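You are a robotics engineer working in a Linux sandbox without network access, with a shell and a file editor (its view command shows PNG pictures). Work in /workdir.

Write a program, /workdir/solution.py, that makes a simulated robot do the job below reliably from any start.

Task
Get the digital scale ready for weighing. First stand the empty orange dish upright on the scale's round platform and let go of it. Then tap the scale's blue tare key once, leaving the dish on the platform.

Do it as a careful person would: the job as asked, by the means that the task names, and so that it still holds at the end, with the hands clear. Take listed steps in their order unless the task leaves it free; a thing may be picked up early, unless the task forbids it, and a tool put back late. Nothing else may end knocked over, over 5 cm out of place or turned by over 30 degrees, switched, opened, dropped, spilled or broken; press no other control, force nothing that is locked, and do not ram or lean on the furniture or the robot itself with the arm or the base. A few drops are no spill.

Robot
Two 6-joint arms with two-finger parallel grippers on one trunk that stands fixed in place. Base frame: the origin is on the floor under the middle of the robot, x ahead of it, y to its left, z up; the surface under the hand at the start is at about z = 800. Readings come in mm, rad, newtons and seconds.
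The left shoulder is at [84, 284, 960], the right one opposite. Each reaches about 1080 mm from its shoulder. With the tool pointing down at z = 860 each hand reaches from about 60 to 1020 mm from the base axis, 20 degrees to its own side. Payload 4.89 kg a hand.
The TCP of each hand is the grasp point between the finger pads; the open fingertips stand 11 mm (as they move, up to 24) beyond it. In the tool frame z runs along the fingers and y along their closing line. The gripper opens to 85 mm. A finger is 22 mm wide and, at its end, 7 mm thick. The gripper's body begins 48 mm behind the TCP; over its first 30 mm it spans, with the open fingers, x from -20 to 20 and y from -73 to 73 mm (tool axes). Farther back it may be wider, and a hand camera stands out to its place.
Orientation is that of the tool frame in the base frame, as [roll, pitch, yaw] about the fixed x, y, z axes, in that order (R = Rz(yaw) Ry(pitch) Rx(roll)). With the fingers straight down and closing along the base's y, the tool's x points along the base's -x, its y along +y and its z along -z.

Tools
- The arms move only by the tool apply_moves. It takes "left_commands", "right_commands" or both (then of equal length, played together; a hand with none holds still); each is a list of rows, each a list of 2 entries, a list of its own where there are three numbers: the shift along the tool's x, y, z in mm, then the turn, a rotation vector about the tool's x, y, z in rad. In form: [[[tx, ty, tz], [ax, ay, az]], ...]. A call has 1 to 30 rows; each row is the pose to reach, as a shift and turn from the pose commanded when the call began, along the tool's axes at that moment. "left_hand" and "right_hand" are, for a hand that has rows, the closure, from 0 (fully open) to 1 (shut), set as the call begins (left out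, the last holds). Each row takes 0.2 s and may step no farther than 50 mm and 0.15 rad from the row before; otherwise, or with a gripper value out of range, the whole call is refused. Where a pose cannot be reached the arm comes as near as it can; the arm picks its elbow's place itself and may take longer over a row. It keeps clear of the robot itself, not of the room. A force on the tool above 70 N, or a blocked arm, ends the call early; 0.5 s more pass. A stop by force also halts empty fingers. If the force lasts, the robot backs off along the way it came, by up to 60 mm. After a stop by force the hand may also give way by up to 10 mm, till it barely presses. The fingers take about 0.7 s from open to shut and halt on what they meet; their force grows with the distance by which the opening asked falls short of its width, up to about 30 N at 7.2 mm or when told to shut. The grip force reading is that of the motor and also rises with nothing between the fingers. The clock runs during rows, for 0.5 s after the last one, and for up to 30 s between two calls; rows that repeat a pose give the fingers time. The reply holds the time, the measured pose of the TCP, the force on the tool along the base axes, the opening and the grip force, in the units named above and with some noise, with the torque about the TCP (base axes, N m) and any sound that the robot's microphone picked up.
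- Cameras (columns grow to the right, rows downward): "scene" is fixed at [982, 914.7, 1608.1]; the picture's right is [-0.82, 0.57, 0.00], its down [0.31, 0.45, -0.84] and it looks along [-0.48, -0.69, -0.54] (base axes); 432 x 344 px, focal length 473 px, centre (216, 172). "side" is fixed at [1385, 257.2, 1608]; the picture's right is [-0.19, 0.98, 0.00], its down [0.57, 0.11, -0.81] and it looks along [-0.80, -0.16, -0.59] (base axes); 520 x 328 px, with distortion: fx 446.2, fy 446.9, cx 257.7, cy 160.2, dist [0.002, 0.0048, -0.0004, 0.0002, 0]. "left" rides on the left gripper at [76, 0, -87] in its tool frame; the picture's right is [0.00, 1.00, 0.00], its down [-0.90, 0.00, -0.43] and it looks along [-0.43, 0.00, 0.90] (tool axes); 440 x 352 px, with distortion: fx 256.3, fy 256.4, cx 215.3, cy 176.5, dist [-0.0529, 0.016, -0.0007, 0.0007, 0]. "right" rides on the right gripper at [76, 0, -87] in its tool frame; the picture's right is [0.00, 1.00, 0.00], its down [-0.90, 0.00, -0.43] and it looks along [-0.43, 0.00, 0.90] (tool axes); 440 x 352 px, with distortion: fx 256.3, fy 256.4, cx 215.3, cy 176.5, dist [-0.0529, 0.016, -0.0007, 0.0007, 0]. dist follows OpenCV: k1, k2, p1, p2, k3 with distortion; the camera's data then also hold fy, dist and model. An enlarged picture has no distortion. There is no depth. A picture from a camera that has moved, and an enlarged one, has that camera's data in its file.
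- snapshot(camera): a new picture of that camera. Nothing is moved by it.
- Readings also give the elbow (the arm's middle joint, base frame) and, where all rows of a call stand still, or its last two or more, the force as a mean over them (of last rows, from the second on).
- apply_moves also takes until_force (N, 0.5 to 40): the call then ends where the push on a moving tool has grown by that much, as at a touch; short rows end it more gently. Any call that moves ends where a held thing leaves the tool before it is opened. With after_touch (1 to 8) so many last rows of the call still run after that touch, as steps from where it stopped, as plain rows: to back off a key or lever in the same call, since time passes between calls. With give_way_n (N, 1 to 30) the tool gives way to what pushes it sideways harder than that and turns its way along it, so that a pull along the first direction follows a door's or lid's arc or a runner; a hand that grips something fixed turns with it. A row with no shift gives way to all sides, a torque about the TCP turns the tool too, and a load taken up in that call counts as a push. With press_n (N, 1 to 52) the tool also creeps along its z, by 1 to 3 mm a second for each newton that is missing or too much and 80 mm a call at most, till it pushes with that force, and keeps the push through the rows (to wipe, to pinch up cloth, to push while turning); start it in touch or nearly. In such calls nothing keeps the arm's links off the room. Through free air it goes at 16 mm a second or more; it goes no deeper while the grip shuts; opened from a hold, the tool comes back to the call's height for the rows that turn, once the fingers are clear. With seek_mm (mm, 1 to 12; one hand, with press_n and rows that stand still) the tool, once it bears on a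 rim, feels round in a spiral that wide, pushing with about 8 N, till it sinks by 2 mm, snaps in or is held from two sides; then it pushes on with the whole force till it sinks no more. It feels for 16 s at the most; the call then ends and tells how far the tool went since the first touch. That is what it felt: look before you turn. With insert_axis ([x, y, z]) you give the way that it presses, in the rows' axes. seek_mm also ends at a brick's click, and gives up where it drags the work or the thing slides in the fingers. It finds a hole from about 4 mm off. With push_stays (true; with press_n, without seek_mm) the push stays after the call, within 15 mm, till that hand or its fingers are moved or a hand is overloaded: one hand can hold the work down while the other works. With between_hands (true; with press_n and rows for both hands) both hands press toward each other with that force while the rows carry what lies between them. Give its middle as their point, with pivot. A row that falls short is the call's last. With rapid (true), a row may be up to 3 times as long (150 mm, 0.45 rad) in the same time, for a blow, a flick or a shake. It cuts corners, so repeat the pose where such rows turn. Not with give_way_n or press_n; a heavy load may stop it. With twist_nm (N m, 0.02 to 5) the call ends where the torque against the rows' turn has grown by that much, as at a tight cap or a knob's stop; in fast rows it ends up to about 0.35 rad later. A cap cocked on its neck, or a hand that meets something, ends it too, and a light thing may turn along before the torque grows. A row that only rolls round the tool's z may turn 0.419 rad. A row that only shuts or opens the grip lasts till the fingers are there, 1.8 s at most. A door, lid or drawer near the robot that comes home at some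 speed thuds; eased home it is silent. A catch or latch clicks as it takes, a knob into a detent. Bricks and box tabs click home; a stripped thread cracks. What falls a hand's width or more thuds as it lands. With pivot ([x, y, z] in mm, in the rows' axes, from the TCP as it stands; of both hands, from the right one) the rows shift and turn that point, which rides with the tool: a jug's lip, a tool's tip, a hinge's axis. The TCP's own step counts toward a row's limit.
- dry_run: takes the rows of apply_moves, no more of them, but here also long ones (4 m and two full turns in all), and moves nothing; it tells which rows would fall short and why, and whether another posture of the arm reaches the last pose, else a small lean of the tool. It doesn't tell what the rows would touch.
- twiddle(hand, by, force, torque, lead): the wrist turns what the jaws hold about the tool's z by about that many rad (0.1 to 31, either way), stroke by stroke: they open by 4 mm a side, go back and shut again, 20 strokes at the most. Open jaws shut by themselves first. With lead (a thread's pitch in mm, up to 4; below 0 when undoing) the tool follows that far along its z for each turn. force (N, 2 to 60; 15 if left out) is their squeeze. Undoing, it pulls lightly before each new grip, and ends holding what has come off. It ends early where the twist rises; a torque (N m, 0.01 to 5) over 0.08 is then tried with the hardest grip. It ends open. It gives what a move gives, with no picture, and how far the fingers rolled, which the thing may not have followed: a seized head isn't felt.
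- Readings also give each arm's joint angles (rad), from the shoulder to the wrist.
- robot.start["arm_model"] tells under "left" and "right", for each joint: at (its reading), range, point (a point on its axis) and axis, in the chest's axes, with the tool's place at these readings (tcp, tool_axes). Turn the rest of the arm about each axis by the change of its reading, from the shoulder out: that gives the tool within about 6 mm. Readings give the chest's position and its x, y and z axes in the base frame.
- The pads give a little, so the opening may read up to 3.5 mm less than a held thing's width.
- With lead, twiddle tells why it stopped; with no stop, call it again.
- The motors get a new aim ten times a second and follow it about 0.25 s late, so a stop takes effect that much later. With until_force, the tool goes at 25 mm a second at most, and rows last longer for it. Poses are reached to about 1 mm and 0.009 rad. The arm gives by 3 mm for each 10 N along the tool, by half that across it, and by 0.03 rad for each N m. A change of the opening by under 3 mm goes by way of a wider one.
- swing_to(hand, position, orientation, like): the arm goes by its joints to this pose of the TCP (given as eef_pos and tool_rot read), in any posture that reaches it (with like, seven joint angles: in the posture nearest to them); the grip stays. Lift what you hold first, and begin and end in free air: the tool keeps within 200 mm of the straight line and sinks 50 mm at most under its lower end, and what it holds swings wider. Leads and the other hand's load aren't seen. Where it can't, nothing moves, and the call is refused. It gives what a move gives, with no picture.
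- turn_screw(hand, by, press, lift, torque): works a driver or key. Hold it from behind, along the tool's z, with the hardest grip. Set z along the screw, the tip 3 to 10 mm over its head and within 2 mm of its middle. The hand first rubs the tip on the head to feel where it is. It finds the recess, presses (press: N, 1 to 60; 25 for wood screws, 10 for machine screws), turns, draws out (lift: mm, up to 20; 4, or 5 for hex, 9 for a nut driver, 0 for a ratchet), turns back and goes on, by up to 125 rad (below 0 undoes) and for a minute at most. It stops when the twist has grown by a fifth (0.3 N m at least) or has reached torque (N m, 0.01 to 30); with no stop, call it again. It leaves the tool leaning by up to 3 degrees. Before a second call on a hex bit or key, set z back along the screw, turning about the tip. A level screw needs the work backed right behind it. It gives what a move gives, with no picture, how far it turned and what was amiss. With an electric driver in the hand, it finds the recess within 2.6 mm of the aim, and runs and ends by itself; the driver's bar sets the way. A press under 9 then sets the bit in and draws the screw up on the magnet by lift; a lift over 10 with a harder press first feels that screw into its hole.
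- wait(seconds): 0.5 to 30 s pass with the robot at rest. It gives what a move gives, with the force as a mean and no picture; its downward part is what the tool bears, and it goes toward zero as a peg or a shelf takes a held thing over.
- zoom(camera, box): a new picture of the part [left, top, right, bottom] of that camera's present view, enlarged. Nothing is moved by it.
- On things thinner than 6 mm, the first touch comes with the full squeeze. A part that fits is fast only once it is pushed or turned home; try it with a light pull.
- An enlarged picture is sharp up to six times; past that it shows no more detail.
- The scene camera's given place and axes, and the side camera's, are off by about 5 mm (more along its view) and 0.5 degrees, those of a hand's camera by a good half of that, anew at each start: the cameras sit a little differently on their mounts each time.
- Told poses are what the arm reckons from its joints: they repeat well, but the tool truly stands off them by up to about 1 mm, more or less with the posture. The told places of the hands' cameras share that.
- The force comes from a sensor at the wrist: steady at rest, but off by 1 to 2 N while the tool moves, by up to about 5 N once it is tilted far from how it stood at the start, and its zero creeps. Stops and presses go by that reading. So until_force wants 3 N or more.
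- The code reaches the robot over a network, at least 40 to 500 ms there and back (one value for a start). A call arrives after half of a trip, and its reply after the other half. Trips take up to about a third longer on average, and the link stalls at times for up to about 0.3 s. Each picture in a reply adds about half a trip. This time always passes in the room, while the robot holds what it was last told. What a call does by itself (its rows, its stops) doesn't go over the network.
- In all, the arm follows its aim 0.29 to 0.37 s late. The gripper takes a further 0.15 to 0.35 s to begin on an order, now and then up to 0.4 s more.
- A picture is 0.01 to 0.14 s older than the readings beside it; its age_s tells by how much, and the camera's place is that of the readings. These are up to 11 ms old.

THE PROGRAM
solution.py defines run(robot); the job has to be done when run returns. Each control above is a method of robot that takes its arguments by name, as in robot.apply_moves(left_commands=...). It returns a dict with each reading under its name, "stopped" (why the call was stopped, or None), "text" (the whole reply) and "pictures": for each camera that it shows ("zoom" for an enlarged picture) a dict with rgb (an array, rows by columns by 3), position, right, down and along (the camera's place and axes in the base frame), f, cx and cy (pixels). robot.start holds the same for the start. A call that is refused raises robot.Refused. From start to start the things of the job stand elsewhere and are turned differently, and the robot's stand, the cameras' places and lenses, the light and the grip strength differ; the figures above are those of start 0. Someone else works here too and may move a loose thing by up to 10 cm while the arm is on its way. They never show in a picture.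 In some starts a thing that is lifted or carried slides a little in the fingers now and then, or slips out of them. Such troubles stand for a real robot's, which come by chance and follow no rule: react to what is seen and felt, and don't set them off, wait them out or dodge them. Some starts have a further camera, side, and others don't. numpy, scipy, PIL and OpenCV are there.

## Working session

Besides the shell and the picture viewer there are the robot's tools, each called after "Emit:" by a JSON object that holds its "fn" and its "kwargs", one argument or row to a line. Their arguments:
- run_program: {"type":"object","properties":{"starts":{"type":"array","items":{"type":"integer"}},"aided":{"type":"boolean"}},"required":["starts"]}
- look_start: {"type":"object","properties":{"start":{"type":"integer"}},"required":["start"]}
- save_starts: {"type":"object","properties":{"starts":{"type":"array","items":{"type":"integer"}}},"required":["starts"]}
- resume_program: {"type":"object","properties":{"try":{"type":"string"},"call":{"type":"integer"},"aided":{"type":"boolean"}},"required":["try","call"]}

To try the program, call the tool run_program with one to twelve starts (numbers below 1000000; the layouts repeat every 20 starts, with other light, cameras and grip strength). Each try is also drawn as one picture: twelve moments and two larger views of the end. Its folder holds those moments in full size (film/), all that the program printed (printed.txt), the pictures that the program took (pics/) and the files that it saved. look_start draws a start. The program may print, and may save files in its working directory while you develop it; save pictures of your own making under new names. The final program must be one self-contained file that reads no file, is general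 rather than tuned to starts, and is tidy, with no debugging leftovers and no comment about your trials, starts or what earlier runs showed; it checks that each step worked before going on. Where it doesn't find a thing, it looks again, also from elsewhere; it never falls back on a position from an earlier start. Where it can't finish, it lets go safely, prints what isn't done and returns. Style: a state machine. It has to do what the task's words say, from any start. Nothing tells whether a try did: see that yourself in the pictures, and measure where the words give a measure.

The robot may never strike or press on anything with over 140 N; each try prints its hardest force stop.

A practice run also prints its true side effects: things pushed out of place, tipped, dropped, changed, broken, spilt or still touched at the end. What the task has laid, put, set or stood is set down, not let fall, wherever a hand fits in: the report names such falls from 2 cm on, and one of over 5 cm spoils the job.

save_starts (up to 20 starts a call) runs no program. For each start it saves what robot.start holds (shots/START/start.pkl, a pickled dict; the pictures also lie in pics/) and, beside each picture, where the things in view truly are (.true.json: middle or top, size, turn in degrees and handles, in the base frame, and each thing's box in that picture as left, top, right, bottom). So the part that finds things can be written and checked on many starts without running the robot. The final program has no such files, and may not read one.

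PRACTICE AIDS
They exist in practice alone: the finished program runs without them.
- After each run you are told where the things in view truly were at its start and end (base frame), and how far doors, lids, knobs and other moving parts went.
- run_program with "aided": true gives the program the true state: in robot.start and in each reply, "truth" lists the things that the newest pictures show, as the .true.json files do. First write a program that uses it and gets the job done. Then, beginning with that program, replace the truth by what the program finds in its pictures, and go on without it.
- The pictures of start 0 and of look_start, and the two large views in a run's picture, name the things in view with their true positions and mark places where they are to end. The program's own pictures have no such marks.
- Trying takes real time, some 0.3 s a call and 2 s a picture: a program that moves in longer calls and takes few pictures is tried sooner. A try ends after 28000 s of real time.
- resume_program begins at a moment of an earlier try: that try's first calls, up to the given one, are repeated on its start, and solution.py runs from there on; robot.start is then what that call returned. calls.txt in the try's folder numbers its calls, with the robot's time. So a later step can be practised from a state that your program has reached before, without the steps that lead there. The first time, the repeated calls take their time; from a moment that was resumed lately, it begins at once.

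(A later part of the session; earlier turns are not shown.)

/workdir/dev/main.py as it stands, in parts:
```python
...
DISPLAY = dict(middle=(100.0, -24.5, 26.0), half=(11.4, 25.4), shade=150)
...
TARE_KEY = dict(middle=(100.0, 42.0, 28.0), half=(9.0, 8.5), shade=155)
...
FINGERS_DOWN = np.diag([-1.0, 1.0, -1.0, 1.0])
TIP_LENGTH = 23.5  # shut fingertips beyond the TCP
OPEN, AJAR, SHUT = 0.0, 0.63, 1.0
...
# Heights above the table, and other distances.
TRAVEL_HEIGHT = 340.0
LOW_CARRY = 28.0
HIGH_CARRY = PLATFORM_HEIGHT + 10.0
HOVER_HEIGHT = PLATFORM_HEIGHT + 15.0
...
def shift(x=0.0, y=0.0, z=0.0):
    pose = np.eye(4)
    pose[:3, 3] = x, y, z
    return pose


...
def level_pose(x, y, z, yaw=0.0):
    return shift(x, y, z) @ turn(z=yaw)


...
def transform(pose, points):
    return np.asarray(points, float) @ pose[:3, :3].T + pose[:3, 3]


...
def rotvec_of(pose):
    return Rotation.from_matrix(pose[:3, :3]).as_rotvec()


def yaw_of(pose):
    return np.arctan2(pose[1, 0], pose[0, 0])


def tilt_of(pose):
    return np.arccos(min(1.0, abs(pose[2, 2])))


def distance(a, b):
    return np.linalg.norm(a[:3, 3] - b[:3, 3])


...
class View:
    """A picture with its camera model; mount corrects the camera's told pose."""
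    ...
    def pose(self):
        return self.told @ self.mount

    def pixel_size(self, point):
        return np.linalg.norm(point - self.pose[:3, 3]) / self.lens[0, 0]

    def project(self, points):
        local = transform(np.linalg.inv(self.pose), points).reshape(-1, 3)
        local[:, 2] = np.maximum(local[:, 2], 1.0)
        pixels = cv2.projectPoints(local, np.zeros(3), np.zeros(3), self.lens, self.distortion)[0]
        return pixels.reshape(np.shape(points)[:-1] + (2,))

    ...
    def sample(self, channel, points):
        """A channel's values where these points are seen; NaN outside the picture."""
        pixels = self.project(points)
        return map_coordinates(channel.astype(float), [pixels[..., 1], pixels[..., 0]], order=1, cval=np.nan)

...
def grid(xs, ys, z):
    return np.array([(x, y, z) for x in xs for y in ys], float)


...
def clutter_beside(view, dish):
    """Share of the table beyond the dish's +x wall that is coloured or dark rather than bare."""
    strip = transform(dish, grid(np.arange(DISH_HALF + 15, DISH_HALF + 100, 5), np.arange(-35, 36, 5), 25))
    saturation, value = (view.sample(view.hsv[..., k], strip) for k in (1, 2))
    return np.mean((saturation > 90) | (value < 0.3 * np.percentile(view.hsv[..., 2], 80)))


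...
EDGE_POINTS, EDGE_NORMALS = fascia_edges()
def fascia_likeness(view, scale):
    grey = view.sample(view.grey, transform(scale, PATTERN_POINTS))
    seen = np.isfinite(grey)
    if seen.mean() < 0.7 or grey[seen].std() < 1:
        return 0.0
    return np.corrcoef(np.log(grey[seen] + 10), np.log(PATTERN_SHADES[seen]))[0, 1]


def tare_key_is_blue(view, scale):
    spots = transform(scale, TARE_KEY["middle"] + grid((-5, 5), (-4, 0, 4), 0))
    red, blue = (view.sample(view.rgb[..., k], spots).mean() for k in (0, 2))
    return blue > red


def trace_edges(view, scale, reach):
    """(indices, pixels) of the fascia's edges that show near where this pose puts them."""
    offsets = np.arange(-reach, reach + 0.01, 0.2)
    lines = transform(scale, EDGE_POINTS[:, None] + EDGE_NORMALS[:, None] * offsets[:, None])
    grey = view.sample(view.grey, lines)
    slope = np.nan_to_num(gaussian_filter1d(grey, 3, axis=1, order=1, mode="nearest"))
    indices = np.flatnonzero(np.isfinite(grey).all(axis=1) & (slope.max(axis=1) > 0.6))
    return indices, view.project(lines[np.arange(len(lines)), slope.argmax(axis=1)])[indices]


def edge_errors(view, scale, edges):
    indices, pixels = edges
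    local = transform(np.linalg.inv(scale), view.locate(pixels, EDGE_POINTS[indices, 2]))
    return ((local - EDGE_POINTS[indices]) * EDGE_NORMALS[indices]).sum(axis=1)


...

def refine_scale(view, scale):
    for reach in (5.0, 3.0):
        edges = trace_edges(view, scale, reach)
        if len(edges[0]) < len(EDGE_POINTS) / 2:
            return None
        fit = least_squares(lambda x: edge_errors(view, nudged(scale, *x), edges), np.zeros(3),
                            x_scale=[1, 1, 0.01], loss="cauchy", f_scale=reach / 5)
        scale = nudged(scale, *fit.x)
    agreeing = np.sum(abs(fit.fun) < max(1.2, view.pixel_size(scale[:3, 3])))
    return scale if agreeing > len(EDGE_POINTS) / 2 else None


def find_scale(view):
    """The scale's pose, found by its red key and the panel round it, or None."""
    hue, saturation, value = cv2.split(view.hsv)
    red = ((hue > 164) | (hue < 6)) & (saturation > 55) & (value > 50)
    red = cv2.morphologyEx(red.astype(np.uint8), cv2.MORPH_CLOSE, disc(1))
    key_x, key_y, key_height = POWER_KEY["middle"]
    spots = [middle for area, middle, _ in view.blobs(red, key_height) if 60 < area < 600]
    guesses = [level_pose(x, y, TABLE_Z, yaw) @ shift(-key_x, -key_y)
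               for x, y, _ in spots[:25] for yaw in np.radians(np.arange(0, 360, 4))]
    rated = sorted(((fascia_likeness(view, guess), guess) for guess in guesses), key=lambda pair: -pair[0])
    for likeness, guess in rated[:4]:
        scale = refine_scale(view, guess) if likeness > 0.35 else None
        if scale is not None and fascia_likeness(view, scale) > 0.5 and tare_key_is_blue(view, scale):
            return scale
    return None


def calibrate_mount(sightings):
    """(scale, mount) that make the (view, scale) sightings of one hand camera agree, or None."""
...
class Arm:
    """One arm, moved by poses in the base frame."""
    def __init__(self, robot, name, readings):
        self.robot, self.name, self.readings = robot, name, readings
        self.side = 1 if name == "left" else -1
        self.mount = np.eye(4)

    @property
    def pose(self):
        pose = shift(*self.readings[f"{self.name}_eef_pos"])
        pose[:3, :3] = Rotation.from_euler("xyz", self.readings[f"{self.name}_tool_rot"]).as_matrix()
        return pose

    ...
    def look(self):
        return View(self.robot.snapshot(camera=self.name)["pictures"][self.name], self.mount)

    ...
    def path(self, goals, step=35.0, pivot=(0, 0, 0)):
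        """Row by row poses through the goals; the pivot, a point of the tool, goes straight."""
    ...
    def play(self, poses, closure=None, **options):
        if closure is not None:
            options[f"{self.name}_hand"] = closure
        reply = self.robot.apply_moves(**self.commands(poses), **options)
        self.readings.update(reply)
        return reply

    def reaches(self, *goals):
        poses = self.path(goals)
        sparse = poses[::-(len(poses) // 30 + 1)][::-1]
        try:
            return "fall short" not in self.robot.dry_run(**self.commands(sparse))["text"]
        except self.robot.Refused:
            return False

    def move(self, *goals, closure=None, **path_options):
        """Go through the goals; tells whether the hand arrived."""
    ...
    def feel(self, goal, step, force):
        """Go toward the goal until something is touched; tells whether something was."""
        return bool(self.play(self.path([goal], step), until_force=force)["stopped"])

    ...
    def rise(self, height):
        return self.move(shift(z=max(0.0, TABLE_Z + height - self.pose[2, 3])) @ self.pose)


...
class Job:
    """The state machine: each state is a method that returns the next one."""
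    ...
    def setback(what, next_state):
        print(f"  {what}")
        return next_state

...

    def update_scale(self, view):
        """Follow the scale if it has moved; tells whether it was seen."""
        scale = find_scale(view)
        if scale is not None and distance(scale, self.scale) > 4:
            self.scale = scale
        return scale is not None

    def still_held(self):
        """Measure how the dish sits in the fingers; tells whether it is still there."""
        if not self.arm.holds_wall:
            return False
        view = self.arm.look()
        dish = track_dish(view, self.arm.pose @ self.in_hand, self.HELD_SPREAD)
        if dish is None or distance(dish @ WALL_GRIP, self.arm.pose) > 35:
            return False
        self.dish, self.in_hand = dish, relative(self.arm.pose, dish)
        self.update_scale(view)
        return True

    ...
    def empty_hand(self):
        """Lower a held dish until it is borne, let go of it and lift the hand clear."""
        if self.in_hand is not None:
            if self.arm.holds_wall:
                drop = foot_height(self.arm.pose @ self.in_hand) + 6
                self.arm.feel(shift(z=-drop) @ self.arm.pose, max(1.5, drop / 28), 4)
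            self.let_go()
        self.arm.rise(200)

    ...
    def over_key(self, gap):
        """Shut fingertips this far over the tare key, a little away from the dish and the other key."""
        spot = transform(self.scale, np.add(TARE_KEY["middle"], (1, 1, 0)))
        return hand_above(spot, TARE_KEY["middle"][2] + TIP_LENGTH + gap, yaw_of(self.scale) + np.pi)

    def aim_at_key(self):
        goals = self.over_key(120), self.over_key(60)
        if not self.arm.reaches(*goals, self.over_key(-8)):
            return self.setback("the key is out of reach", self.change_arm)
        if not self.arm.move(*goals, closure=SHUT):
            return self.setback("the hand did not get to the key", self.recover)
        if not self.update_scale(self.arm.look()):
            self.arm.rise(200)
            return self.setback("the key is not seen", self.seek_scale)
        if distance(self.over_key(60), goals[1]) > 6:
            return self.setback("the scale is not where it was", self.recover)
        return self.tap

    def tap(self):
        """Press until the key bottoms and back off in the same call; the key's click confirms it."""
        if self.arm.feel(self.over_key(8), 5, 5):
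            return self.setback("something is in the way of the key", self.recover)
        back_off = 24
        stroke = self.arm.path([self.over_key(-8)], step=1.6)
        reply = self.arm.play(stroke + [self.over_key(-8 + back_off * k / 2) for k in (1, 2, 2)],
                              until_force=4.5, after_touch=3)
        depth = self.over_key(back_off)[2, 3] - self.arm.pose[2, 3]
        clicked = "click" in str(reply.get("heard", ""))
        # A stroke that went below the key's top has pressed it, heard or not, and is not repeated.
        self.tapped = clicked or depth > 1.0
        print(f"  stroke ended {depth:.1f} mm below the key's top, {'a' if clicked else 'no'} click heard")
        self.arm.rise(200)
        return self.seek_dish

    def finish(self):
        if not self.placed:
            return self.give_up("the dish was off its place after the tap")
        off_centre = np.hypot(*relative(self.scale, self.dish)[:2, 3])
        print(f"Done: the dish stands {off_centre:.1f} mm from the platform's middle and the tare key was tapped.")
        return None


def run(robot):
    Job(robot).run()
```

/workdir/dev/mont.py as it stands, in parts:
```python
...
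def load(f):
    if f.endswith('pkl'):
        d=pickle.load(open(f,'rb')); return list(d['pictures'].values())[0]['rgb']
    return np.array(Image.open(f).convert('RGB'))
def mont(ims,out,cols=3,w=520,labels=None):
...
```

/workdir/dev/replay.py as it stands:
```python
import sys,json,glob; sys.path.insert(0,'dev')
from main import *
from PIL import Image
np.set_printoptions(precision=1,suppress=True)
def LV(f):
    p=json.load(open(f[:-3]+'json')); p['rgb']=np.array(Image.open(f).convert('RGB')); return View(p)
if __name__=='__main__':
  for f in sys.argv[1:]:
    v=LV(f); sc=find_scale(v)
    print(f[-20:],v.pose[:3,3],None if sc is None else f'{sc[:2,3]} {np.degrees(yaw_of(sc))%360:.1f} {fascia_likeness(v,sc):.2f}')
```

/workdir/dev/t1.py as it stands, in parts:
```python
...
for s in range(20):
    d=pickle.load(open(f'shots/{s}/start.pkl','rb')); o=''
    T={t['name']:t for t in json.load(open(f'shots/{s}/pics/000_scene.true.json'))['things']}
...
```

View /workdir/dev/m.png

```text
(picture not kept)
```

```bash
cd /workdir; cat > dev/t3.py <<'E'
import sys; sys.path.insert(0,'dev')
from replay import *; from mont import mont
R='runs/006_start5/pics/'
ss=[(v,find_scale(v)) for v in [LV(R+n+'_left.png') for n in ['008','012','015']]]
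sc,m=calibrate_mount(ss); print(sc[:2,3],m[:3,3],np.degrees(rotvec_of(m)))
v=LV(R+'019_left.png'); v.mount=m; s=find_scale(v); print('019 with mount',s[:2,3],np.degrees(yaw_of(s)),fascia_likeness(v,s),fascia_likeness(v,sc))
ims=[]
for f,p in [(R+'012',(715,-7)),(R+'019',(715,-7)),(R+'046',(714,-8)),('runs/006_start1/pics/012',(664,-55)),('runs/006_start1/pics/056',(665,-58)),(R+'057',(715,-7))]:
    v=LV(f+'_left.png'); S=level_pose(*p,800,np.radians(178))
    g=grid(np.arange(140,20,-.4),np.arange(75,-75,-.4),26); uv=v.project(transform(S,g)).reshape(300,-1,2).astype(np.float32)
    ims.append(cv2.remap(v.rgb,uv[...,0],uv[...,1],cv2.INTER_CUBIC))
mont(ims,'dev/m.png',3,375)
E
python dev/t3.py
```

```text
[714.6  -7.6] [-0.3 -0.7  1.8] [-0. -0.  0.]
019 with mount [514.  -34.1] -2.5300297783730166 0.5368151471944148 0.4887848971423869
```

View /workdir/dev/m.png

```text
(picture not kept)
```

```bash
cd /workdir; cat > dev/t4.py <<'E'
import sys,pickle; sys.path.insert(0,'dev')
from replay import *
def blue(view,scale,mid):
    spots = transform(scale, np.array(mid) + grid((-5.5, 5.5), (-4, 0, 4), 0))
    r,g,b=(view.sample(view.rgb[..., k], spots).mean() for k in range(3)); return (b-r)/(r+b)
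out=[]
fs=glob.glob('shots/*/pics/000_*.png')+glob.glob('runs/00[346]*/pics/0*left.png')+glob.glob('runs/003*/pics/0*right.png')
for f in fs:
    if 'shots' in f:
        v=View(pickle.load(open(f.split('pics')[0]+'start.pkl','rb'))['pictures'][f.split('_')[-1][:-4]])
    else: v=LV(f)
    s=find_scale(v)
    if s is None: continue
    e=trace_edges(v,s,3); ag=np.sum(abs(edge_errors(v,s,e))<max(1.2,v.pixel_size(s[:3,3])))/len(EDGE_POINTS)
    out.append((blue(v,s,(100,42,28)),blue(v,s,(100,-8,26)),ag,f))
a=np.array([o[:3] for o in out]); np.set_printoptions(precision=3)
print(len(a)); print('key',np.percentile(a[:,0],[0,5,50,100]),'disp',np.percentile(a[:,1],[0,50,95,100]),'diff',np.percentile(a[:,0]-a[:,1],[0,2,5,50,100]),'agree',np.percentile(a[:,2],[0,5,50]))
for o in sorted(out,key=lambda o:o[0]-o[1])[:5]: print(np.array(o[:3]),o[3])
for o in sorted(out,key=lambda o:o[2])[:5]: print(np.array(o[:3]),o[3])
E
python dev/t4.py; diff solution.py dev/main.py && echo same
```

```text
88
key [0.032 0.052 0.114 0.191] disp [-0.095 -0.007  0.023  0.059] diff [0.096 0.097 0.099 0.131 0.18 ] agree [0.742 0.813 1.   ]
[ 0.039 -0.057  1.   ] shots/6/pics/000_side.png
[ 0.057 -0.04   1.   ] shots/19/pics/000_side.png
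[0.098 0.001 1.   ] shots/15/pics/000_side.png
[ 0.045 -0.053  1.   ] shots/11/pics/000_side.png
[0.11  0.012 0.742] runs/006_start5/pics/012_left.png
[0.11  0.012 0.742] runs/006_start5/pics/012_left.png
[0.13  0.023 0.75 ] runs/006_start1/pics/012_left.png
[ 0.036 -0.065  0.758] runs/003_start0/pics/013_right.png
[0.145 0.011 0.803] runs/006_start5/pics/019_left.png
[ 0.144 -0.027  0.811] shots/1/pics/000_right.png
same
```

```bash
cd /workdir; python - <<'E'
s=open('dev/main.py').read()
def rep(a,b):
    global s
    assert s.count(a)==1,(a,s.count(a)); s=s.replace(a,b)
def between(a,b,new):
    global s
    i=s.index(a); j=s.index(b,i); s=s[:i]+new+s[j:]
rep("TIP_LENGTH = 23.5","TIP_LENGTH = 24.0")
between('def tare_key_is_blue','def trace_edges','''def tare_key_is_blue(view, scale):
    """Whether the tare key's place is clearly bluer than the display on the red key's other side."""
    def blueness(middle):
        spots = transform(scale, middle + grid((-5.5, 5.5), (-4, 0, 4), 0))
        red, blue = (view.sample(view.rgb[..., k], spots).mean() for k in (0, 2))
        return (blue - red) / (blue + red + 1)

    return blueness(TARE_KEY["middle"]) > blueness(np.add(DISPLAY["middle"], (0, 16, 0))) + 0.04


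''')
rep("    return scale if agreeing > len(EDGE_POINTS) / 2 else None\n","    return scale if agreeing > 0.6 * len(EDGE_POINTS) and tare_key_is_blue(view, scale) else None\n")
rep("def refine_scale(view, scale):\n",'def refine_scale(view, scale):\n    """The scale\'s pose from the edges of its key panel near a guess, or None if it is not there."""\n')
rep('''    for likeness, guess in rated[:4]:
        scale = refine_scale(view, guess) if likeness > 0.35 else None
        if scale is not None and fascia_likeness(view, scale) > 0.5 and tare_key_is_blue(view, scale):
            return scale
''','''    for likeness, guess in rated[:8]:
        scale = refine_scale(view, guess) if likeness > 0.35 else None
        if scale is not None:
            return scale
''')
between('    def update_scale','    def still_held','''    def update_scale(self, view):
        """Follow the scale if a close view shows that it has moved; tells whether it was seen."""
        scale = refine_scale(view, self.scale)
        if scale is None:
            scale = find_scale(view)
        if scale is not None and distance(scale, self.scale) > 2 + 2 * view.pixel_size(scale[:3, 3]):
            self.scale = scale
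        return scale is not None

''')
between('    def aim_at_key','    def finish','''    def aim_at_key(self):
        """Check from close by, from other angles if need be, that the key is where it is thought to be."""
        aim = self.over_key(60)
        if not self.arm.reaches(self.over_key(120), self.over_key(-8)):
            return self.setback("the key is out of reach", self.change_arm)
        if not self.arm.move(self.over_key(120), aim, closure=SHUT):
            return self.setback("the hand did not get to the key", self.recover)
        seen = self.update_scale(self.arm.look())
        for aside in (shift(x=40, z=-30), shift(y=50, z=-30)):
            if not seen and self.arm.move(aim @ aside):
                seen = self.update_scale(self.arm.look())
                self.arm.move(aim)
        if not seen:
            self.arm.rise(CLEAR_HEIGHT)
            return self.setback("the key is not seen", self.seek_scale)
        if distance(self.over_key(60), self.arm.pose) > 6:
            return self.setback("the key is not under the fingers", self.recover)
        return self.tap

    def tap(self):
        """Press until the key bottoms and back off in the same call; the key's click confirms it."""
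        if self.arm.feel(self.over_key(8), 5, 5):
            self.tapped = self.arm.heard_click
            return self.setback("the fingers touched something early", self.recover)
        back_off = 24
        stroke = self.arm.path([self.over_key(-8)], step=1.6)
        self.arm.play(stroke + [self.over_key(-8 + back_off * k / 2) for k in (1, 2, 2)],
                      until_force=4.5, after_touch=3)
        self.tapped = self.arm.heard_click
        if not self.tapped:
            # A stroke that went below the top of a key that is in place has pressed it, heard or not.
            depth, aim = self.over_key(back_off)[2, 3] - self.arm.pose[2, 3], self.over_key(60)
            in_place = (self.arm.move(aim) and self.update_scale(self.arm.look())
                        and distance(aim, self.over_key(60)) < 6)
            self.tapped = in_place and depth > 1.0
            print(f"  no click heard; the stroke ended {depth:.1f} mm below the key's top")
        self.arm.rise(CLEAR_HEIGHT)
        return self.seek_dish

''')
s=s.replace("rise(200)","rise(CLEAR_HEIGHT)")
rep("TRAVEL_HEIGHT = 340.0\n","TRAVEL_HEIGHT = 340.0\nCLEAR_HEIGHT = 200.0\n")
rep("        self.mount = np.eye(4)\n\n    @property\n    def pose(self):\n        pose = shift(*self.readings","        self.mount = np.eye(4)\n        self.heard_click = False\n\n    @property\n    def pose(self):\n        pose = shift(*self.readings")
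rep("        self.readings.update(reply)\n","        self.readings.update(reply)\n        self.heard_click = \"click\" in str(reply.get(\"heard\", \"\"))\n")
open('dev/main.py','w').write(s)
E
cat > dev/dbg.py <<'E'


np.set_printoptions(precision=1, suppress=True)
_log = open("log.txt", "w")
_print = print
_seq = []
def print(*a):
    _print(*a, file=_log, flush=True)
    t = " ".join(map(str, a))
    if t.startswith("  ") or t[0].isupper(): _print(t)
def _L(*a): _print("      ", *a, file=_log, flush=True)
def _P(p): return f"{p[:3,3]} yaw {np.degrees(yaw_of(p)):.1f} tilt {np.degrees(tilt_of(p)):.1f}" if p is not None else None
_play = Arm.play
def _play2(self, poses, closure=None, **o):
    r = _play(self, poses, closure, **o); n = self.name
    _L(f"t={r['clock']} {n} {len(poses)} rows -> {r[n+'_eef_pos']} F{r[n+'_force']} w{r[n+'_grip_width']} g{r[n+'_grip_force']}", (r['stopped'] or '')[:110], r.get('heard', ''))
    if r['stopped'] and 'as much as was asked' not in r['stopped'] or r.get('heard', 'click') != 'click': _print('   !', r['stopped'], r.get('heard'))
    return r
Arm.play = _play2
def _look(self):
    r = self.robot.snapshot(camera=self.name)
    for t in r.get("truth", []):
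        if t["name"] == "plastic dish": _L("TRUE dish", t["centre"], t["yaw"], t["tilt"], t["foot_top_z"])
    return View(r["pictures"][self.name], self.mount)
Arm.look = _look
def _wrap(f):
    def g(*a):
        r = f(*a); _L(f.__name__, _P(r[0]) + f" mount {r[1][:3,3]}" if isinstance(r, tuple) else _P(r)); return r
    return g
find_dish, track_dish, find_scale, calibrate_mount, refine_scale = map(_wrap, (find_dish, track_dish, find_scale, calibrate_mount, refine_scale))
_cost = Job.grip_cost
def _cost2(self, d):
    c = _cost(self, d); _L(f"wall {np.degrees(yaw_of(d)):.0f} cost {c:.2f} clutter {clutter_beside(self.overview, d):.2f}"); return c
Job.grip_cost = _cost2
_reach = Arm.reaches
def _reach2(self, *g):
    r = _reach(self, *g)
    if not r: _L("unreachable", _P(g[0]))
    return r
Arm.reaches = _reach2
E
cat dev/main.py dev/dbg.py > solution.py; python -c "import ast;ast.parse(open('solution.py').read())"
```

```text
(no output)
```

Emit:
{"fn": "run_program", "kwargs": {
  "starts": [5,7,13,14,15,10],
  "aided": true
}}

```text
start 5: the program ran to its end; ended at 80 s after 47 calls; force stops 0; side effects: none; picture: runs/008_start5/film.png
truly, at the start (base frame, mm): plastic dish middle [450.0, -83.0, 818.0], turned 130.0 degrees; scale platform top [715.0, -7.0, 836.0], turned -90.0 degrees; tare key middle [614.0, -45.0, 826.0], slid to -0.0 (shut 0.0, open 2.0); spiral cracker middle [684.0, -312.0, 900.0], turned -104.0 degrees; spiral cracker middle [671.0, -297.0, 878.0], turned -118.0 degrees; see-through lid middle [563.0, -341.0, 806.0], turned -42.0 degrees; spiral cracker middle [689.0, -349.0, 893.0], turned 24.0 degrees; spiral cracker middle [703.0, -328.0, 906.0], turned -138.0 degrees; spiral cracker middle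 [678.0, -325.0, 870.0], turned -113.0 degrees; bucket lid middle [472.0, -522.0, 981.0], turned -90.0 degrees; spiral cracker middle [702.0, -301.0, 886.0], turned -38.0 degrees; spiral cracker middle [698.0, -271.0, 884.0], turned -81.0 degrees; spiral cracker middle [701.0, -263.0, 890.0], turned 90.0 degrees; spiral cracker middle [717.0, -322.0, 896.0], turned 92.0 degrees; spiral cracker middle [708.0, -349.0, 889.0], turned 51.0 degrees; spiral cracker middle [689.0, -297.0, 855.0], turned -142.0 degrees
truly, at the end (base frame, mm): plastic dish middle [715.0, -6.0, 854.0], turned 179.0 degrees; scale platform top [715.0, -7.0, 836.0], turned -90.0 degrees; tare key middle [614.0, -45.0, 826.0], slid to -0.0 (shut 0.0, open 2.0); bucket lid middle [472.0, -522.0, 981.0], turned -90.0 degrees; round scale platform middle [715.0, -7.0, 831.0], turned -92.0 degrees; power key middle [614.0, -22.0, 826.0], slid to -0.0 (shut 0.0, open 2.0); digital scale middle [685.0, -6.0, 814.0], turned -92.0 degrees; tape roll middle [738.0, 95.0, 833.0], turned to 0.0 degrees (shut 0.0, open 360.0); spiral cracker middle [633.0, -112.0, 823.0], turned 29.0 degrees; spiral cracker middle [686.0, -129.0, 827.0], turned 5.0 degrees; spiral cracker middle [662.0, -111.0, 816.0], turned 10.0 degrees; tape dispenser middle [723.0, 94.0, 822.0], turned -86.0 degrees; spiral cracker middle [705.0, -126.0, 821.0], turned -70.0 degrees; spiral cracker middle [726.0, -108.0, 816.0], turned 0.0 degrees; spiral cracker middle [662.0, -135.0, 821.0], turned -20.0 degrees; spiral cracker middle [611.0, -115.0, 816.0], turned -80.0 degrees
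truly, parts that move: tare key slides from 0 (shut) to 2 (open) mm: -0 at the start, -0 to -0 on the way, -0 at the end; power key slides from 0 (shut) to 2 (open) mm: -0 at the start, -0 to -0 on the way, -0 at the end; tape roll turns from 0 (shut) to 360 (open) degrees: 0 at the start, 0 to 0 on the way, 0 at the end
Done: the dish stands 1.0 mm from the platform's middle and the tare key was tapped.

start 7: the program ran to its end; ended at 70 s after 47 calls; force stops 0; side effects: none; picture: runs/008_start7/film.png
truly, at the start (base frame, mm): plastic dish middle [322.0, -77.0, 818.0], turned 134.0 degrees; scale platform top [665.0, -107.0, 836.0], turned -90.0 degrees; tare key middle [564.0, -145.0, 826.0], slid to -0.0 (shut 0.0, open 2.0); spiral cracker middle [634.0, -412.0, 900.0], turned -104.0 degrees; label bowl middle [622.0, 93.0, 822.0], turned -90.0 degrees; spiral cracker middle [653.0, -428.0, 906.0], turned -138.0 degrees; spiral cracker middle [621.0, -397.0, 878.0], turned -118.0 degrees; spiral cracker middle [639.0, -449.0, 893.0], turned 24.0 degrees; snack label middle [615.0, 97.0, 809.0], turned -80.0 degrees; label backing middle [615.0, 97.0, 809.0], turned -80.0 degrees; label backing middle [614.0, 99.0, 808.0], turned -30.0 degrees; snack label middle [626.0, 91.0, 810.0], turned -112.0 degrees; label backing middle [626.0, 91.0, 810.0], turned -112.0 degrees; snack label middle [620.0, 85.0, 809.0], turned -65.0 degrees; label backing middle [620.0, 85.0, 808.0], turned -65.0 degrees; snack label middle [630.0, 89.0, 808.0], turned -98.0 degrees
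truly, at the end (base frame, mm): plastic dish middle [665.0, -108.0, 854.0], turned 179.0 degrees; scale platform top [665.0, -107.0, 836.0], turned -90.0 degrees; tare key middle [564.0, -145.0, 826.0], slid to -0.0 (shut 0.0, open 2.0); round scale platform middle [665.0, -107.0, 831.0], turned -92.0 degrees; bucket lid middle [422.0, -622.0, 981.0], turned -90.0 degrees; power key middle [564.0, -122.0, 826.0], slid to -0.0 (shut 0.0, open 2.0); digital scale middle [635.0, -106.0, 814.0], turned -92.0 degrees; tape roll middle [688.0, -5.0, 833.0], turned to 0.0 degrees (shut 0.0, open 360.0); spiral cracker middle [636.0, -229.0, 827.0], turned 5.0 degrees; spiral cracker middle [583.0, -212.0, 823.0], turned 29.0 degrees; spiral cracker middle [612.0, -211.0, 816.0], turned 10.0 degrees; tape dispenser middle [673.0, -6.0, 822.0], turned -86.0 degrees; spiral cracker middle [655.0, -226.0, 821.0], turned -70.0 degrees; spiral cracker middle [676.0, -208.0, 816.0], turned 0.0 degrees; spiral cracker middle [612.0, -235.0, 821.0], turned -20.0 degrees; spiral cracker middle [561.0, -215.0, 816.0], turned -80.0 degrees
truly, parts that move: tare key slides from 0 (shut) to 2 (open) mm: -0 at the start, -0 to -0 on the way, -0 at the end; power key slides from 0 (shut) to 2 (open) mm: -0 at the start, -0 to -0 on the way, -0 at the end; tape roll turns from 0 (shut) to 360 (open) degrees: 0 at the start, 0 to 0 on the way, 0 at the end
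Done: the dish stands 1.1 mm from the platform's middle and the tare key was tapped.

start 13: the program ran to its end; ended at 68 s after 54 calls; force stops 0; side effects: none; picture: runs/008_start13/film.png
truly, at the start (base frame, mm): plastic dish middle [347.0, -122.0, 818.0], turned 86.0 degrees; scale platform top [715.0, -57.0, 836.0], turned -90.0 degrees; tare key middle [614.0, -96.0, 826.0], slid to -0.0 (shut 0.0, open 2.0); bucket lid middle [472.0, -572.0, 981.0], turned -90.0 degrees; spiral cracker middle [684.0, -362.0, 900.0], turned -104.0 degrees; label bowl middle [673.0, 143.0, 822.0], turned -90.0 degrees; spiral cracker middle [689.0, -399.0, 893.0], turned 24.0 degrees; snack label middle [666.0, 147.0, 809.0], turned -80.0 degrees; label backing middle [666.0, 147.0, 809.0], turned -80.0 degrees; label backing middle [665.0, 149.0, 808.0], turned -30.0 degrees; spiral cracker middle [703.0, -378.0, 906.0], turned -138.0 degrees; snack label middle [671.0, 135.0, 809.0], turned -65.0 degrees; label backing middle [671.0, 135.0, 808.0], turned -65.0 degrees; snack label middle [677.0, 141.0, 810.0], turned -112.0 degrees; label backing middle [677.0, 141.0, 810.0], turned -112.0 degrees; spiral cracker middle [671.0, -347.0, 878.0], turned -118.0 degrees
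truly, at the end (base frame, mm): plastic dish middle [715.0, -57.0, 854.0], turned 178.0 degrees; scale platform top [715.0, -57.0, 836.0], turned -90.0 degrees; tare key middle [614.0, -96.0, 826.0], slid to -0.0 (shut 0.0, open 2.0); bucket lid middle [472.0, -572.0, 981.0], turned -90.0 degrees; round scale platform middle [715.0, -57.0, 831.0], turned -92.0 degrees; power key middle [614.0, -73.0, 826.0], slid to -0.0 (shut 0.0, open 2.0); digital scale middle [685.0, -56.0, 814.0], turned -92.0 degrees; tape roll middle [738.0, 45.0, 833.0], turned to 0.0 degrees (shut 0.0, open 360.0); spiral cracker middle [633.0, -162.0, 823.0], turned 29.0 degrees; spiral cracker middle [686.0, -179.0, 827.0], turned 5.0 degrees; spiral cracker middle [662.0, -161.0, 816.0], turned 10.0 degrees; tape dispenser middle [723.0, 44.0, 822.0], turned -86.0 degrees; spiral cracker middle [705.0, -176.0, 821.0], turned -70.0 degrees; spiral cracker middle [726.0, -158.0, 816.0], turned 0.0 degrees; spiral cracker middle [662.0, -186.0, 821.0], turned -20.0 degrees; spiral cracker middle [611.0, -165.0, 816.0], turned -80.0 degrees
truly, parts that move: tare key slides from 0 (shut) to 2 (open) mm: -0 at the start, -0 to -0 on the way, -0 at the end; tape roll turns from 0 (shut) to 360 (open) degrees: 0 at the start, 0 to 0 on the way, 0 at the end; power key slides from 0 (shut) to 2 (open) mm: -0 at the start, -0 to -0 on the way, -0 at the end
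  the dish is not where it was
Done: the dish stands 0.6 mm from the platform's middle and the tare key was tapped.

start 14: the program ran to its end; ended at 80 s after 47 calls; force stops 0; side effects: none; picture: runs/008_start14/film.png
truly, at the start (base frame, mm): plastic dish middle [270.0, 240.0, 818.0], turned 126.0 degrees; scale platform top [665.0, -57.0, 836.0], turned -90.0 degrees; tare key middle [564.0, -95.0, 826.0], slid to -0.0 (shut 0.0, open 2.0); spiral cracker middle [651.0, -313.0, 890.0], turned 90.0 degrees; spiral cracker middle [668.0, -316.0, 891.0], turned -31.0 degrees; cracker bag middle [757.0, 290.0, 861.0], turned -99.0 degrees; spiral cracker middle [690.0, -297.0, 888.0], turned 111.0 degrees; spiral cracker middle [648.0, -321.0, 884.0], turned -81.0 degrees; cheese stick bag middle [552.0, 334.0, 813.0], turned 132.0 degrees; spiral cracker middle [634.0, -362.0, 900.0], turned -104.0 degrees; cracker bag middle [727.0, 354.0, 819.0], turned -101.0 degrees; spiral cracker middle [718.0, -327.0, 905.0], turned -84.0 degrees; spiral cracker middle [653.0, -378.0, 906.0], turned -138.0 degrees; spiral cracker middle [621.0, -347.0, 878.0], turned -118.0 degrees; spiral cracker middle [652.0, -351.0, 886.0], turned -38.0 degrees; spiral cracker middle [692.0, -338.0, 891.0], turned 124.0 degrees
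truly, at the end (base frame, mm): plastic dish middle [665.0, -57.0, 854.0], turned -92.0 degrees; scale platform top [665.0, -57.0, 836.0], turned -90.0 degrees; tare key middle [564.0, -95.0, 826.0], slid to -0.0 (shut 0.0, open 2.0); bucket lid middle [422.0, -572.0, 981.0], turned -90.0 degrees; round scale platform middle [665.0, -57.0, 831.0], turned -92.0 degrees; power key middle [564.0, -73.0, 826.0], slid to -0.0 (shut 0.0, open 2.0); digital scale middle [635.0, -56.0, 814.0], turned -92.0 degrees; tape roll middle [688.0, 45.0, 833.0], turned to 0.0 degrees (shut 0.0, open 360.0); spiral cracker middle [636.0, -179.0, 827.0], turned 5.0 degrees; spiral cracker middle [583.0, -162.0, 823.0], turned 29.0 degrees; spiral cracker middle [612.0, -161.0, 816.0], turned 10.0 degrees; tape dispenser middle [673.0, 44.0, 822.0], turned -86.0 degrees; spiral cracker middle [655.0, -176.0, 821.0], turned -70.0 degrees; spiral cracker middle [676.0, -158.0, 816.0], turned 0.0 degrees; spiral cracker middle [612.0, -186.0, 821.0], turned -20.0 degrees; spiral cracker middle [561.0, -165.0, 816.0], turned -80.0 degrees
truly, parts that move: tare key slides from 0 (shut) to 2 (open) mm: -0 at the start, -0 to -0 on the way, -0 at the end; power key slides from 0 (shut) to 2 (open) mm: -0 at the start, -0 to -0 on the way, -0 at the end; tape roll turns from 0 (shut) to 360 (open) degrees: 0 at the start, 0 to 0 on the way, 0 at the end
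Done: the dish stands 0.9 mm from the platform's middle and the tare key was tapped.

start 15: the program ran to its end; ended at 71 s after 46 calls; force stops 0; side effects: none; picture: runs/008_start15/film.png
truly, at the start (base frame, mm): plastic dish middle [441.0, 75.0, 818.0], turned -10.0 degrees; scale platform top [665.0, -107.0, 836.0], turned -90.0 degrees; tare key middle [564.0, -145.0, 826.0], slid to -0.0 (shut 0.0, open 2.0); spiral cracker middle [651.0, -363.0, 890.0], turned 90.0 degrees; spiral cracker middle [668.0, -366.0, 891.0], turned -31.0 degrees; spiral cracker middle [634.0, -412.0, 900.0], turned -104.0 degrees; spiral cracker middle [648.0, -371.0, 884.0], turned -81.0 degrees; spiral cracker middle [653.0, -428.0, 906.0], turned -138.0 degrees; spiral cracker middle [690.0, -347.0, 888.0], turned 111.0 degrees; spiral cracker middle [718.0, -377.0, 905.0], turned -84.0 degrees; spiral cracker middle [692.0, -388.0, 891.0], turned 124.0 degrees; spiral cracker middle [652.0, -401.0, 886.0], turned -38.0 degrees; spiral cracker middle [667.0, -422.0, 896.0], turned 92.0 degrees; spiral cracker middle [692.0, -380.0, 885.0], turned -37.0 degrees; spiral cracker middle [735.0, -364.0, 903.0], turned -120.0 degrees; spiral cracker middle [666.0, -401.0, 880.0], turned -81.0 degrees
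truly, at the end (base frame, mm): plastic dish middle [665.0, -107.0, 854.0], turned -2.0 degrees; scale platform top [665.0, -107.0, 836.0], turned -90.0 degrees; tare key middle [564.0, -145.0, 826.0], slid to -0.0 (shut 0.0, open 2.0); round scale platform middle [665.0, -107.0, 831.0], turned -92.0 degrees; bucket lid middle [422.0, -622.0, 981.0], turned -90.0 degrees; power key middle [564.0, -123.0, 826.0], slid to -0.0 (shut 0.0, open 2.0); digital scale middle [635.0, -106.0, 814.0], turned -92.0 degrees; tape roll middle [688.0, -5.0, 833.0], turned to 0.0 degrees (shut 0.0, open 360.0); spiral cracker middle [583.0, -212.0, 823.0], turned 29.0 degrees; spiral cracker middle [636.0, -229.0, 827.0], turned 5.0 degrees; spiral cracker middle [612.0, -211.0, 816.0], turned 10.0 degrees; tape dispenser middle [673.0, -6.0, 822.0], turned -86.0 degrees; spiral cracker middle [655.0, -226.0, 821.0], turned -70.0 degrees; spiral cracker middle [676.0, -208.0, 816.0], turned 0.0 degrees; spiral cracker middle [612.0, -236.0, 821.0], turned -20.0 degrees; spiral cracker middle [561.0, -215.0, 816.0], turned -80.0 degrees
truly, parts that move: tare key slides from 0 (shut) to 2 (open) mm: -0 at the start, -0 to -0 on the way, -0 at the end; power key slides from 0 (shut) to 2 (open) mm: -0 at the start, -0 to -0 on the way, -0 at the end; tape roll turns from 0 (shut) to 360 (open) degrees: 0 at the start, 0 to 0 on the way, 0 at the end
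Done: the dish stands 0.6 mm from the platform's middle and the tare key was tapped.

start 10: the program ran to its end; ended at 71 s after 48 calls; force stops 0; side effects: none; picture: runs/008_start10/film.png
truly, at the start (base frame, mm): plastic dish middle [392.0, 87.0, 818.0], turned -100.0 degrees; scale platform top [665.0, -107.0, 836.0], turned -90.0 degrees; tare key middle [564.0, -145.0, 826.0], slid to -0.0 (shut 0.0, open 2.0); spiral cracker middle [634.0, -412.0, 900.0], turned -104.0 degrees; spiral cracker middle [651.0, -363.0, 890.0], turned 90.0 degrees; spiral cracker middle [653.0, -428.0, 906.0], turned -138.0 degrees; spiral cracker middle [668.0, -366.0, 891.0], turned -31.0 degrees; spiral cracker middle [648.0, -371.0, 884.0], turned -81.0 degrees; spiral cracker middle [621.0, -397.0, 878.0], turned -118.0 degrees; spiral cracker middle [652.0, -401.0, 886.0], turned -38.0 degrees; spiral cracker middle [690.0, -347.0, 888.0], turned 111.0 degrees; spiral cracker middle [667.0, -422.0, 896.0], turned 92.0 degrees; spiral cracker middle [718.0, -377.0, 905.0], turned -84.0 degrees; spiral cracker middle [692.0, -388.0, 891.0], turned 124.0 degrees; spiral cracker middle [639.0, -449.0, 893.0], turned 24.0 degrees; spiral cracker middle [692.0, -380.0, 885.0], turned -37.0 degrees
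truly, at the end (base frame, mm): plastic dish middle [665.0, -107.0, 854.0], turned -92.0 degrees; scale platform top [665.0, -107.0, 836.0], turned -90.0 degrees; tare key middle [564.0, -145.0, 826.0], slid to -0.0 (shut 0.0, open 2.0); round scale platform middle [665.0, -107.0, 831.0], turned -92.0 degrees; bucket lid middle [422.0, -622.0, 981.0], turned -90.0 degrees; power key middle [564.0, -123.0, 826.0], slid to -0.0 (shut 0.0, open 2.0); digital scale middle [635.0, -106.0, 814.0], turned -92.0 degrees; tape roll middle [688.0, -5.0, 833.0], turned to 0.0 degrees (shut 0.0, open 360.0); spiral cracker middle [583.0, -212.0, 823.0], turned 29.0 degrees; spiral cracker middle [636.0, -229.0, 827.0], turned 5.0 degrees; spiral cracker middle [612.0, -211.0, 816.0], turned 10.0 degrees; tape dispenser middle [673.0, -6.0, 822.0], turned -86.0 degrees; spiral cracker middle [655.0, -226.0, 821.0], turned -70.0 degrees; spiral cracker middle [676.0, -208.0, 816.0], turned 0.0 degrees; spiral cracker middle [612.0, -236.0, 821.0], turned -20.0 degrees; spiral cracker middle [561.0, -215.0, 816.0], turned -80.0 degrees
truly, parts that move: tare key slides from 0 (shut) to 2 (open) mm: -0 at the start, -0 to -0 on the way, -0 at the end; power key slides from 0 (shut) to 2 (open) mm: -0 at the start, -0 to -0 on the way, -0 at the end; tape roll turns from 0 (shut) to 360 (open) degrees: 0 at the start, 0 to 0 on the way, 0 at the end
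  the dish is not squarely over the platform
Done: the dish stands 0.9 mm from the platform's middle and the tare key was tapped.
```

```bash
cd /workdir; sed -n '/^choose_wall/,$p' runs/008_start10/log.txt | cut -c1-130 | sed 's/^ *//' | grep -v 'scale None'; grep -h 'wall \|unreach' runs/008_start{5,7,14,15}/log.txt | sed 's/^ *//'
```

```text
choose_wall
wall -10 cost 5.32 clutter 0.00
wall 80 cost 3.74 clutter 0.00
wall 170 cost 2.17 clutter 0.00
wall -100 cost 6.89 clutter 0.00
approach
t=25.3 left 19 rows -> [292.0, 105.9, 887.3] F[0.1, -0.1, 0.7] w31.2 g0.1  
TRUE dish [392.0, 87.0, 818.0] -100.0 0 [800.0, 836.0]
track_dish [391.7  88.1 799. ] yaw 169.9 tilt 0.2
grip
t=28.9 left 12 rows -> [318.4, 101.6, 835.7] F[0.3, 1.6, 1.2] w31.2 g0.1  
TRUE dish [392.0, 87.0, 818.0] -100.0 0 [800.0, 836.0]
track_dish [392.3  88.1 798.5] yaw 169.9 tilt 0.4
t=31.7 left 5 rows -> [318.3, 101.7, 836.1] F[0.5, 1.1, 2.8] w2.9 g26.0  
lift
t=33.4 left 4 rows -> [318.4, 102.0, 865.0] F[0.6, 0.0, -0.4] w2.9 g26.0  
TRUE dish [391.0, 88.0, 847.0] -100.0 0 [829.0, 866.0]
track_dish [391.1  88.4 827.4] yaw 170.0 tilt 0.6
carry
t=36.8 left 11 rows -> [376.4, -95.7, 883.9] F[0.3, 0.6, 0.5] w2.9 g25.9  
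TRUE dish [450.0, -100.0, 865.0] -92.0 1 [846.0, 885.0]
track_dish [451.2 -99.  844.7] yaw 177.7 tilt 0.4
hover
t=40.2 left 11 rows -> [590.2, -102.9, 891.6] F[0.1, 0.5, -0.1] w2.9 g25.7  
TRUE dish [668.0, -106.0, 866.0] -92.0 1 [846.0, 885.0]
track_dish [ 668.1 -105.4  846. ] yaw 178.3 tilt 0.6
refine_scale [ 665.3 -106.3  800. ] yaw 178.1 tilt 0.0
the dish is not squarely over the platform
hover
t=42.0 left 3 rows -> [587.5, -102.0, 896.7] F[1.0, 0.4, 0.6] w2.9 g26.3  
TRUE dish [664.0, -106.0, 870.0] -92.0 1 [851.0, 890.0]
track_dish [ 665.1 -104.8  850.5] yaw 178.5 tilt 0.2
refine_scale [ 665.3 -106.1  800. ] yaw 178.2 tilt 0.0
set_down
t=45.9 left 15 rows -> [587.1, -102.9, 879.3] F[0.0, 0.6, 1.9] w2.9 g25.5 stopped in row 14 (left hand): the force on the t
TRUE dish [664.0, -107.0, 854.0] -92.0 0 [836.0, 873.0]
track_dish [ 665.6 -106.1  834.2] yaw 177.9 tilt 0.8
refine_scale [ 665.1 -106.3  800. ] yaw 178.1 tilt 0.0
release
t=48.7 left 5 rows -> [587.1, -102.8, 879.4] F[-0.6, 0.9, 1.0] w32.0 g0.0  
t=50.6 left 5 rows -> [559.9, -101.3, 930.5] F[0.4, -0.1, 0.5] w32.0 g0.1  
t=52.1 left 3 rows -> [559.9, -101.2, 1000.0] F[0.2, 0.5, 0.8] w32.0 g0.0  
seek_dish
t=56.6 left 17 rows -> [625.7, -105.9, 1069.9] F[0.0, 0.1, -0.5] w84.8 g0.0  
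TRUE dish [664.0, -107.0, 854.0] -92.0 0 [836.0, 872.0]
find_dish [ 664.3 -106.   836. ] yaw -2.3 tilt 0.0
judge_dish
refine_scale [ 665.3 -106.2  800. ] yaw 178.1 tilt 0.0
aim_at_key
t=59.5 left 7 rows -> [562.9, -144.6, 911.3] F[0.9, 0.0, 0.2] w0.0 g22.2  
TRUE dish [664.0, -107.0, 854.0] -92.0 0 [836.0, 872.0]
refine_scale [ 665.3 -105.8  800. ] yaw 178.1 tilt 0.0
tap
t=62.8 left 11 rows -> [563.0, -145.7, 860.4] F[0.1, 0.6, 0.2] w0.0 g22.2  
t=66.8 left 14 rows -> [562.8, -144.5, 874.9] F[0.4, -0.2, -0.6] w0.0 g22.4  click
t=68.6 left 5 rows -> [562.9, -144.8, 999.9] F[0.6, 0.1, -1.0] w0.0 g22.2  
seek_dish
t=70.5 left 4 rows -> [624.4, -105.8, 1069.8] F[0.2, 0.3, 0.3] w85.3 g0.0  
TRUE dish [665.0, -107.0, 854.0] -92.0 0 [836.0, 872.0]
find_dish [ 664.4 -106.   836. ] yaw -2.1 tilt 0.0
judge_dish
refine_scale [ 665.4 -106.2  800. ] yaw 178.1 tilt 0.0
finish
Done: the dish stands 0.9 mm from the platform's middle and the tare key was tapped.
wall 40 cost 4.60 clutter 0.04
wall 130 cost 2.86 clutter 0.00
wall -140 cost 2.76 clutter 0.00
wall -50 cost 6.00 clutter 0.00
unreachable [ 371.  -150.2  967.2] yaw -49.6 tilt 29.0
wall 44 cost 4.37 clutter 0.00
wall 134 cost 3.56 clutter 0.15
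wall -136 cost 2.82 clutter 0.00
wall -46 cost 5.94 clutter 0.00
unreachable [ 247.3 -149.   967.2] yaw -46.2 tilt 29.0
wall 36 cost 4.51 clutter 0.00
wall 126 cost 3.39 clutter 0.09
wall -144 cost 5.23 clutter 0.51
wall -54 cost 6.08 clutter 0.00
unreachable [209.  321.2 967.2] yaw -144.2 tilt 29.0
wall -10 cost 5.85 clutter 0.11
wall 80 cost 3.73 clutter 0.00
wall 170 cost 2.16 clutter 0.00
wall -100 cost 6.87 clutter 0.00
```

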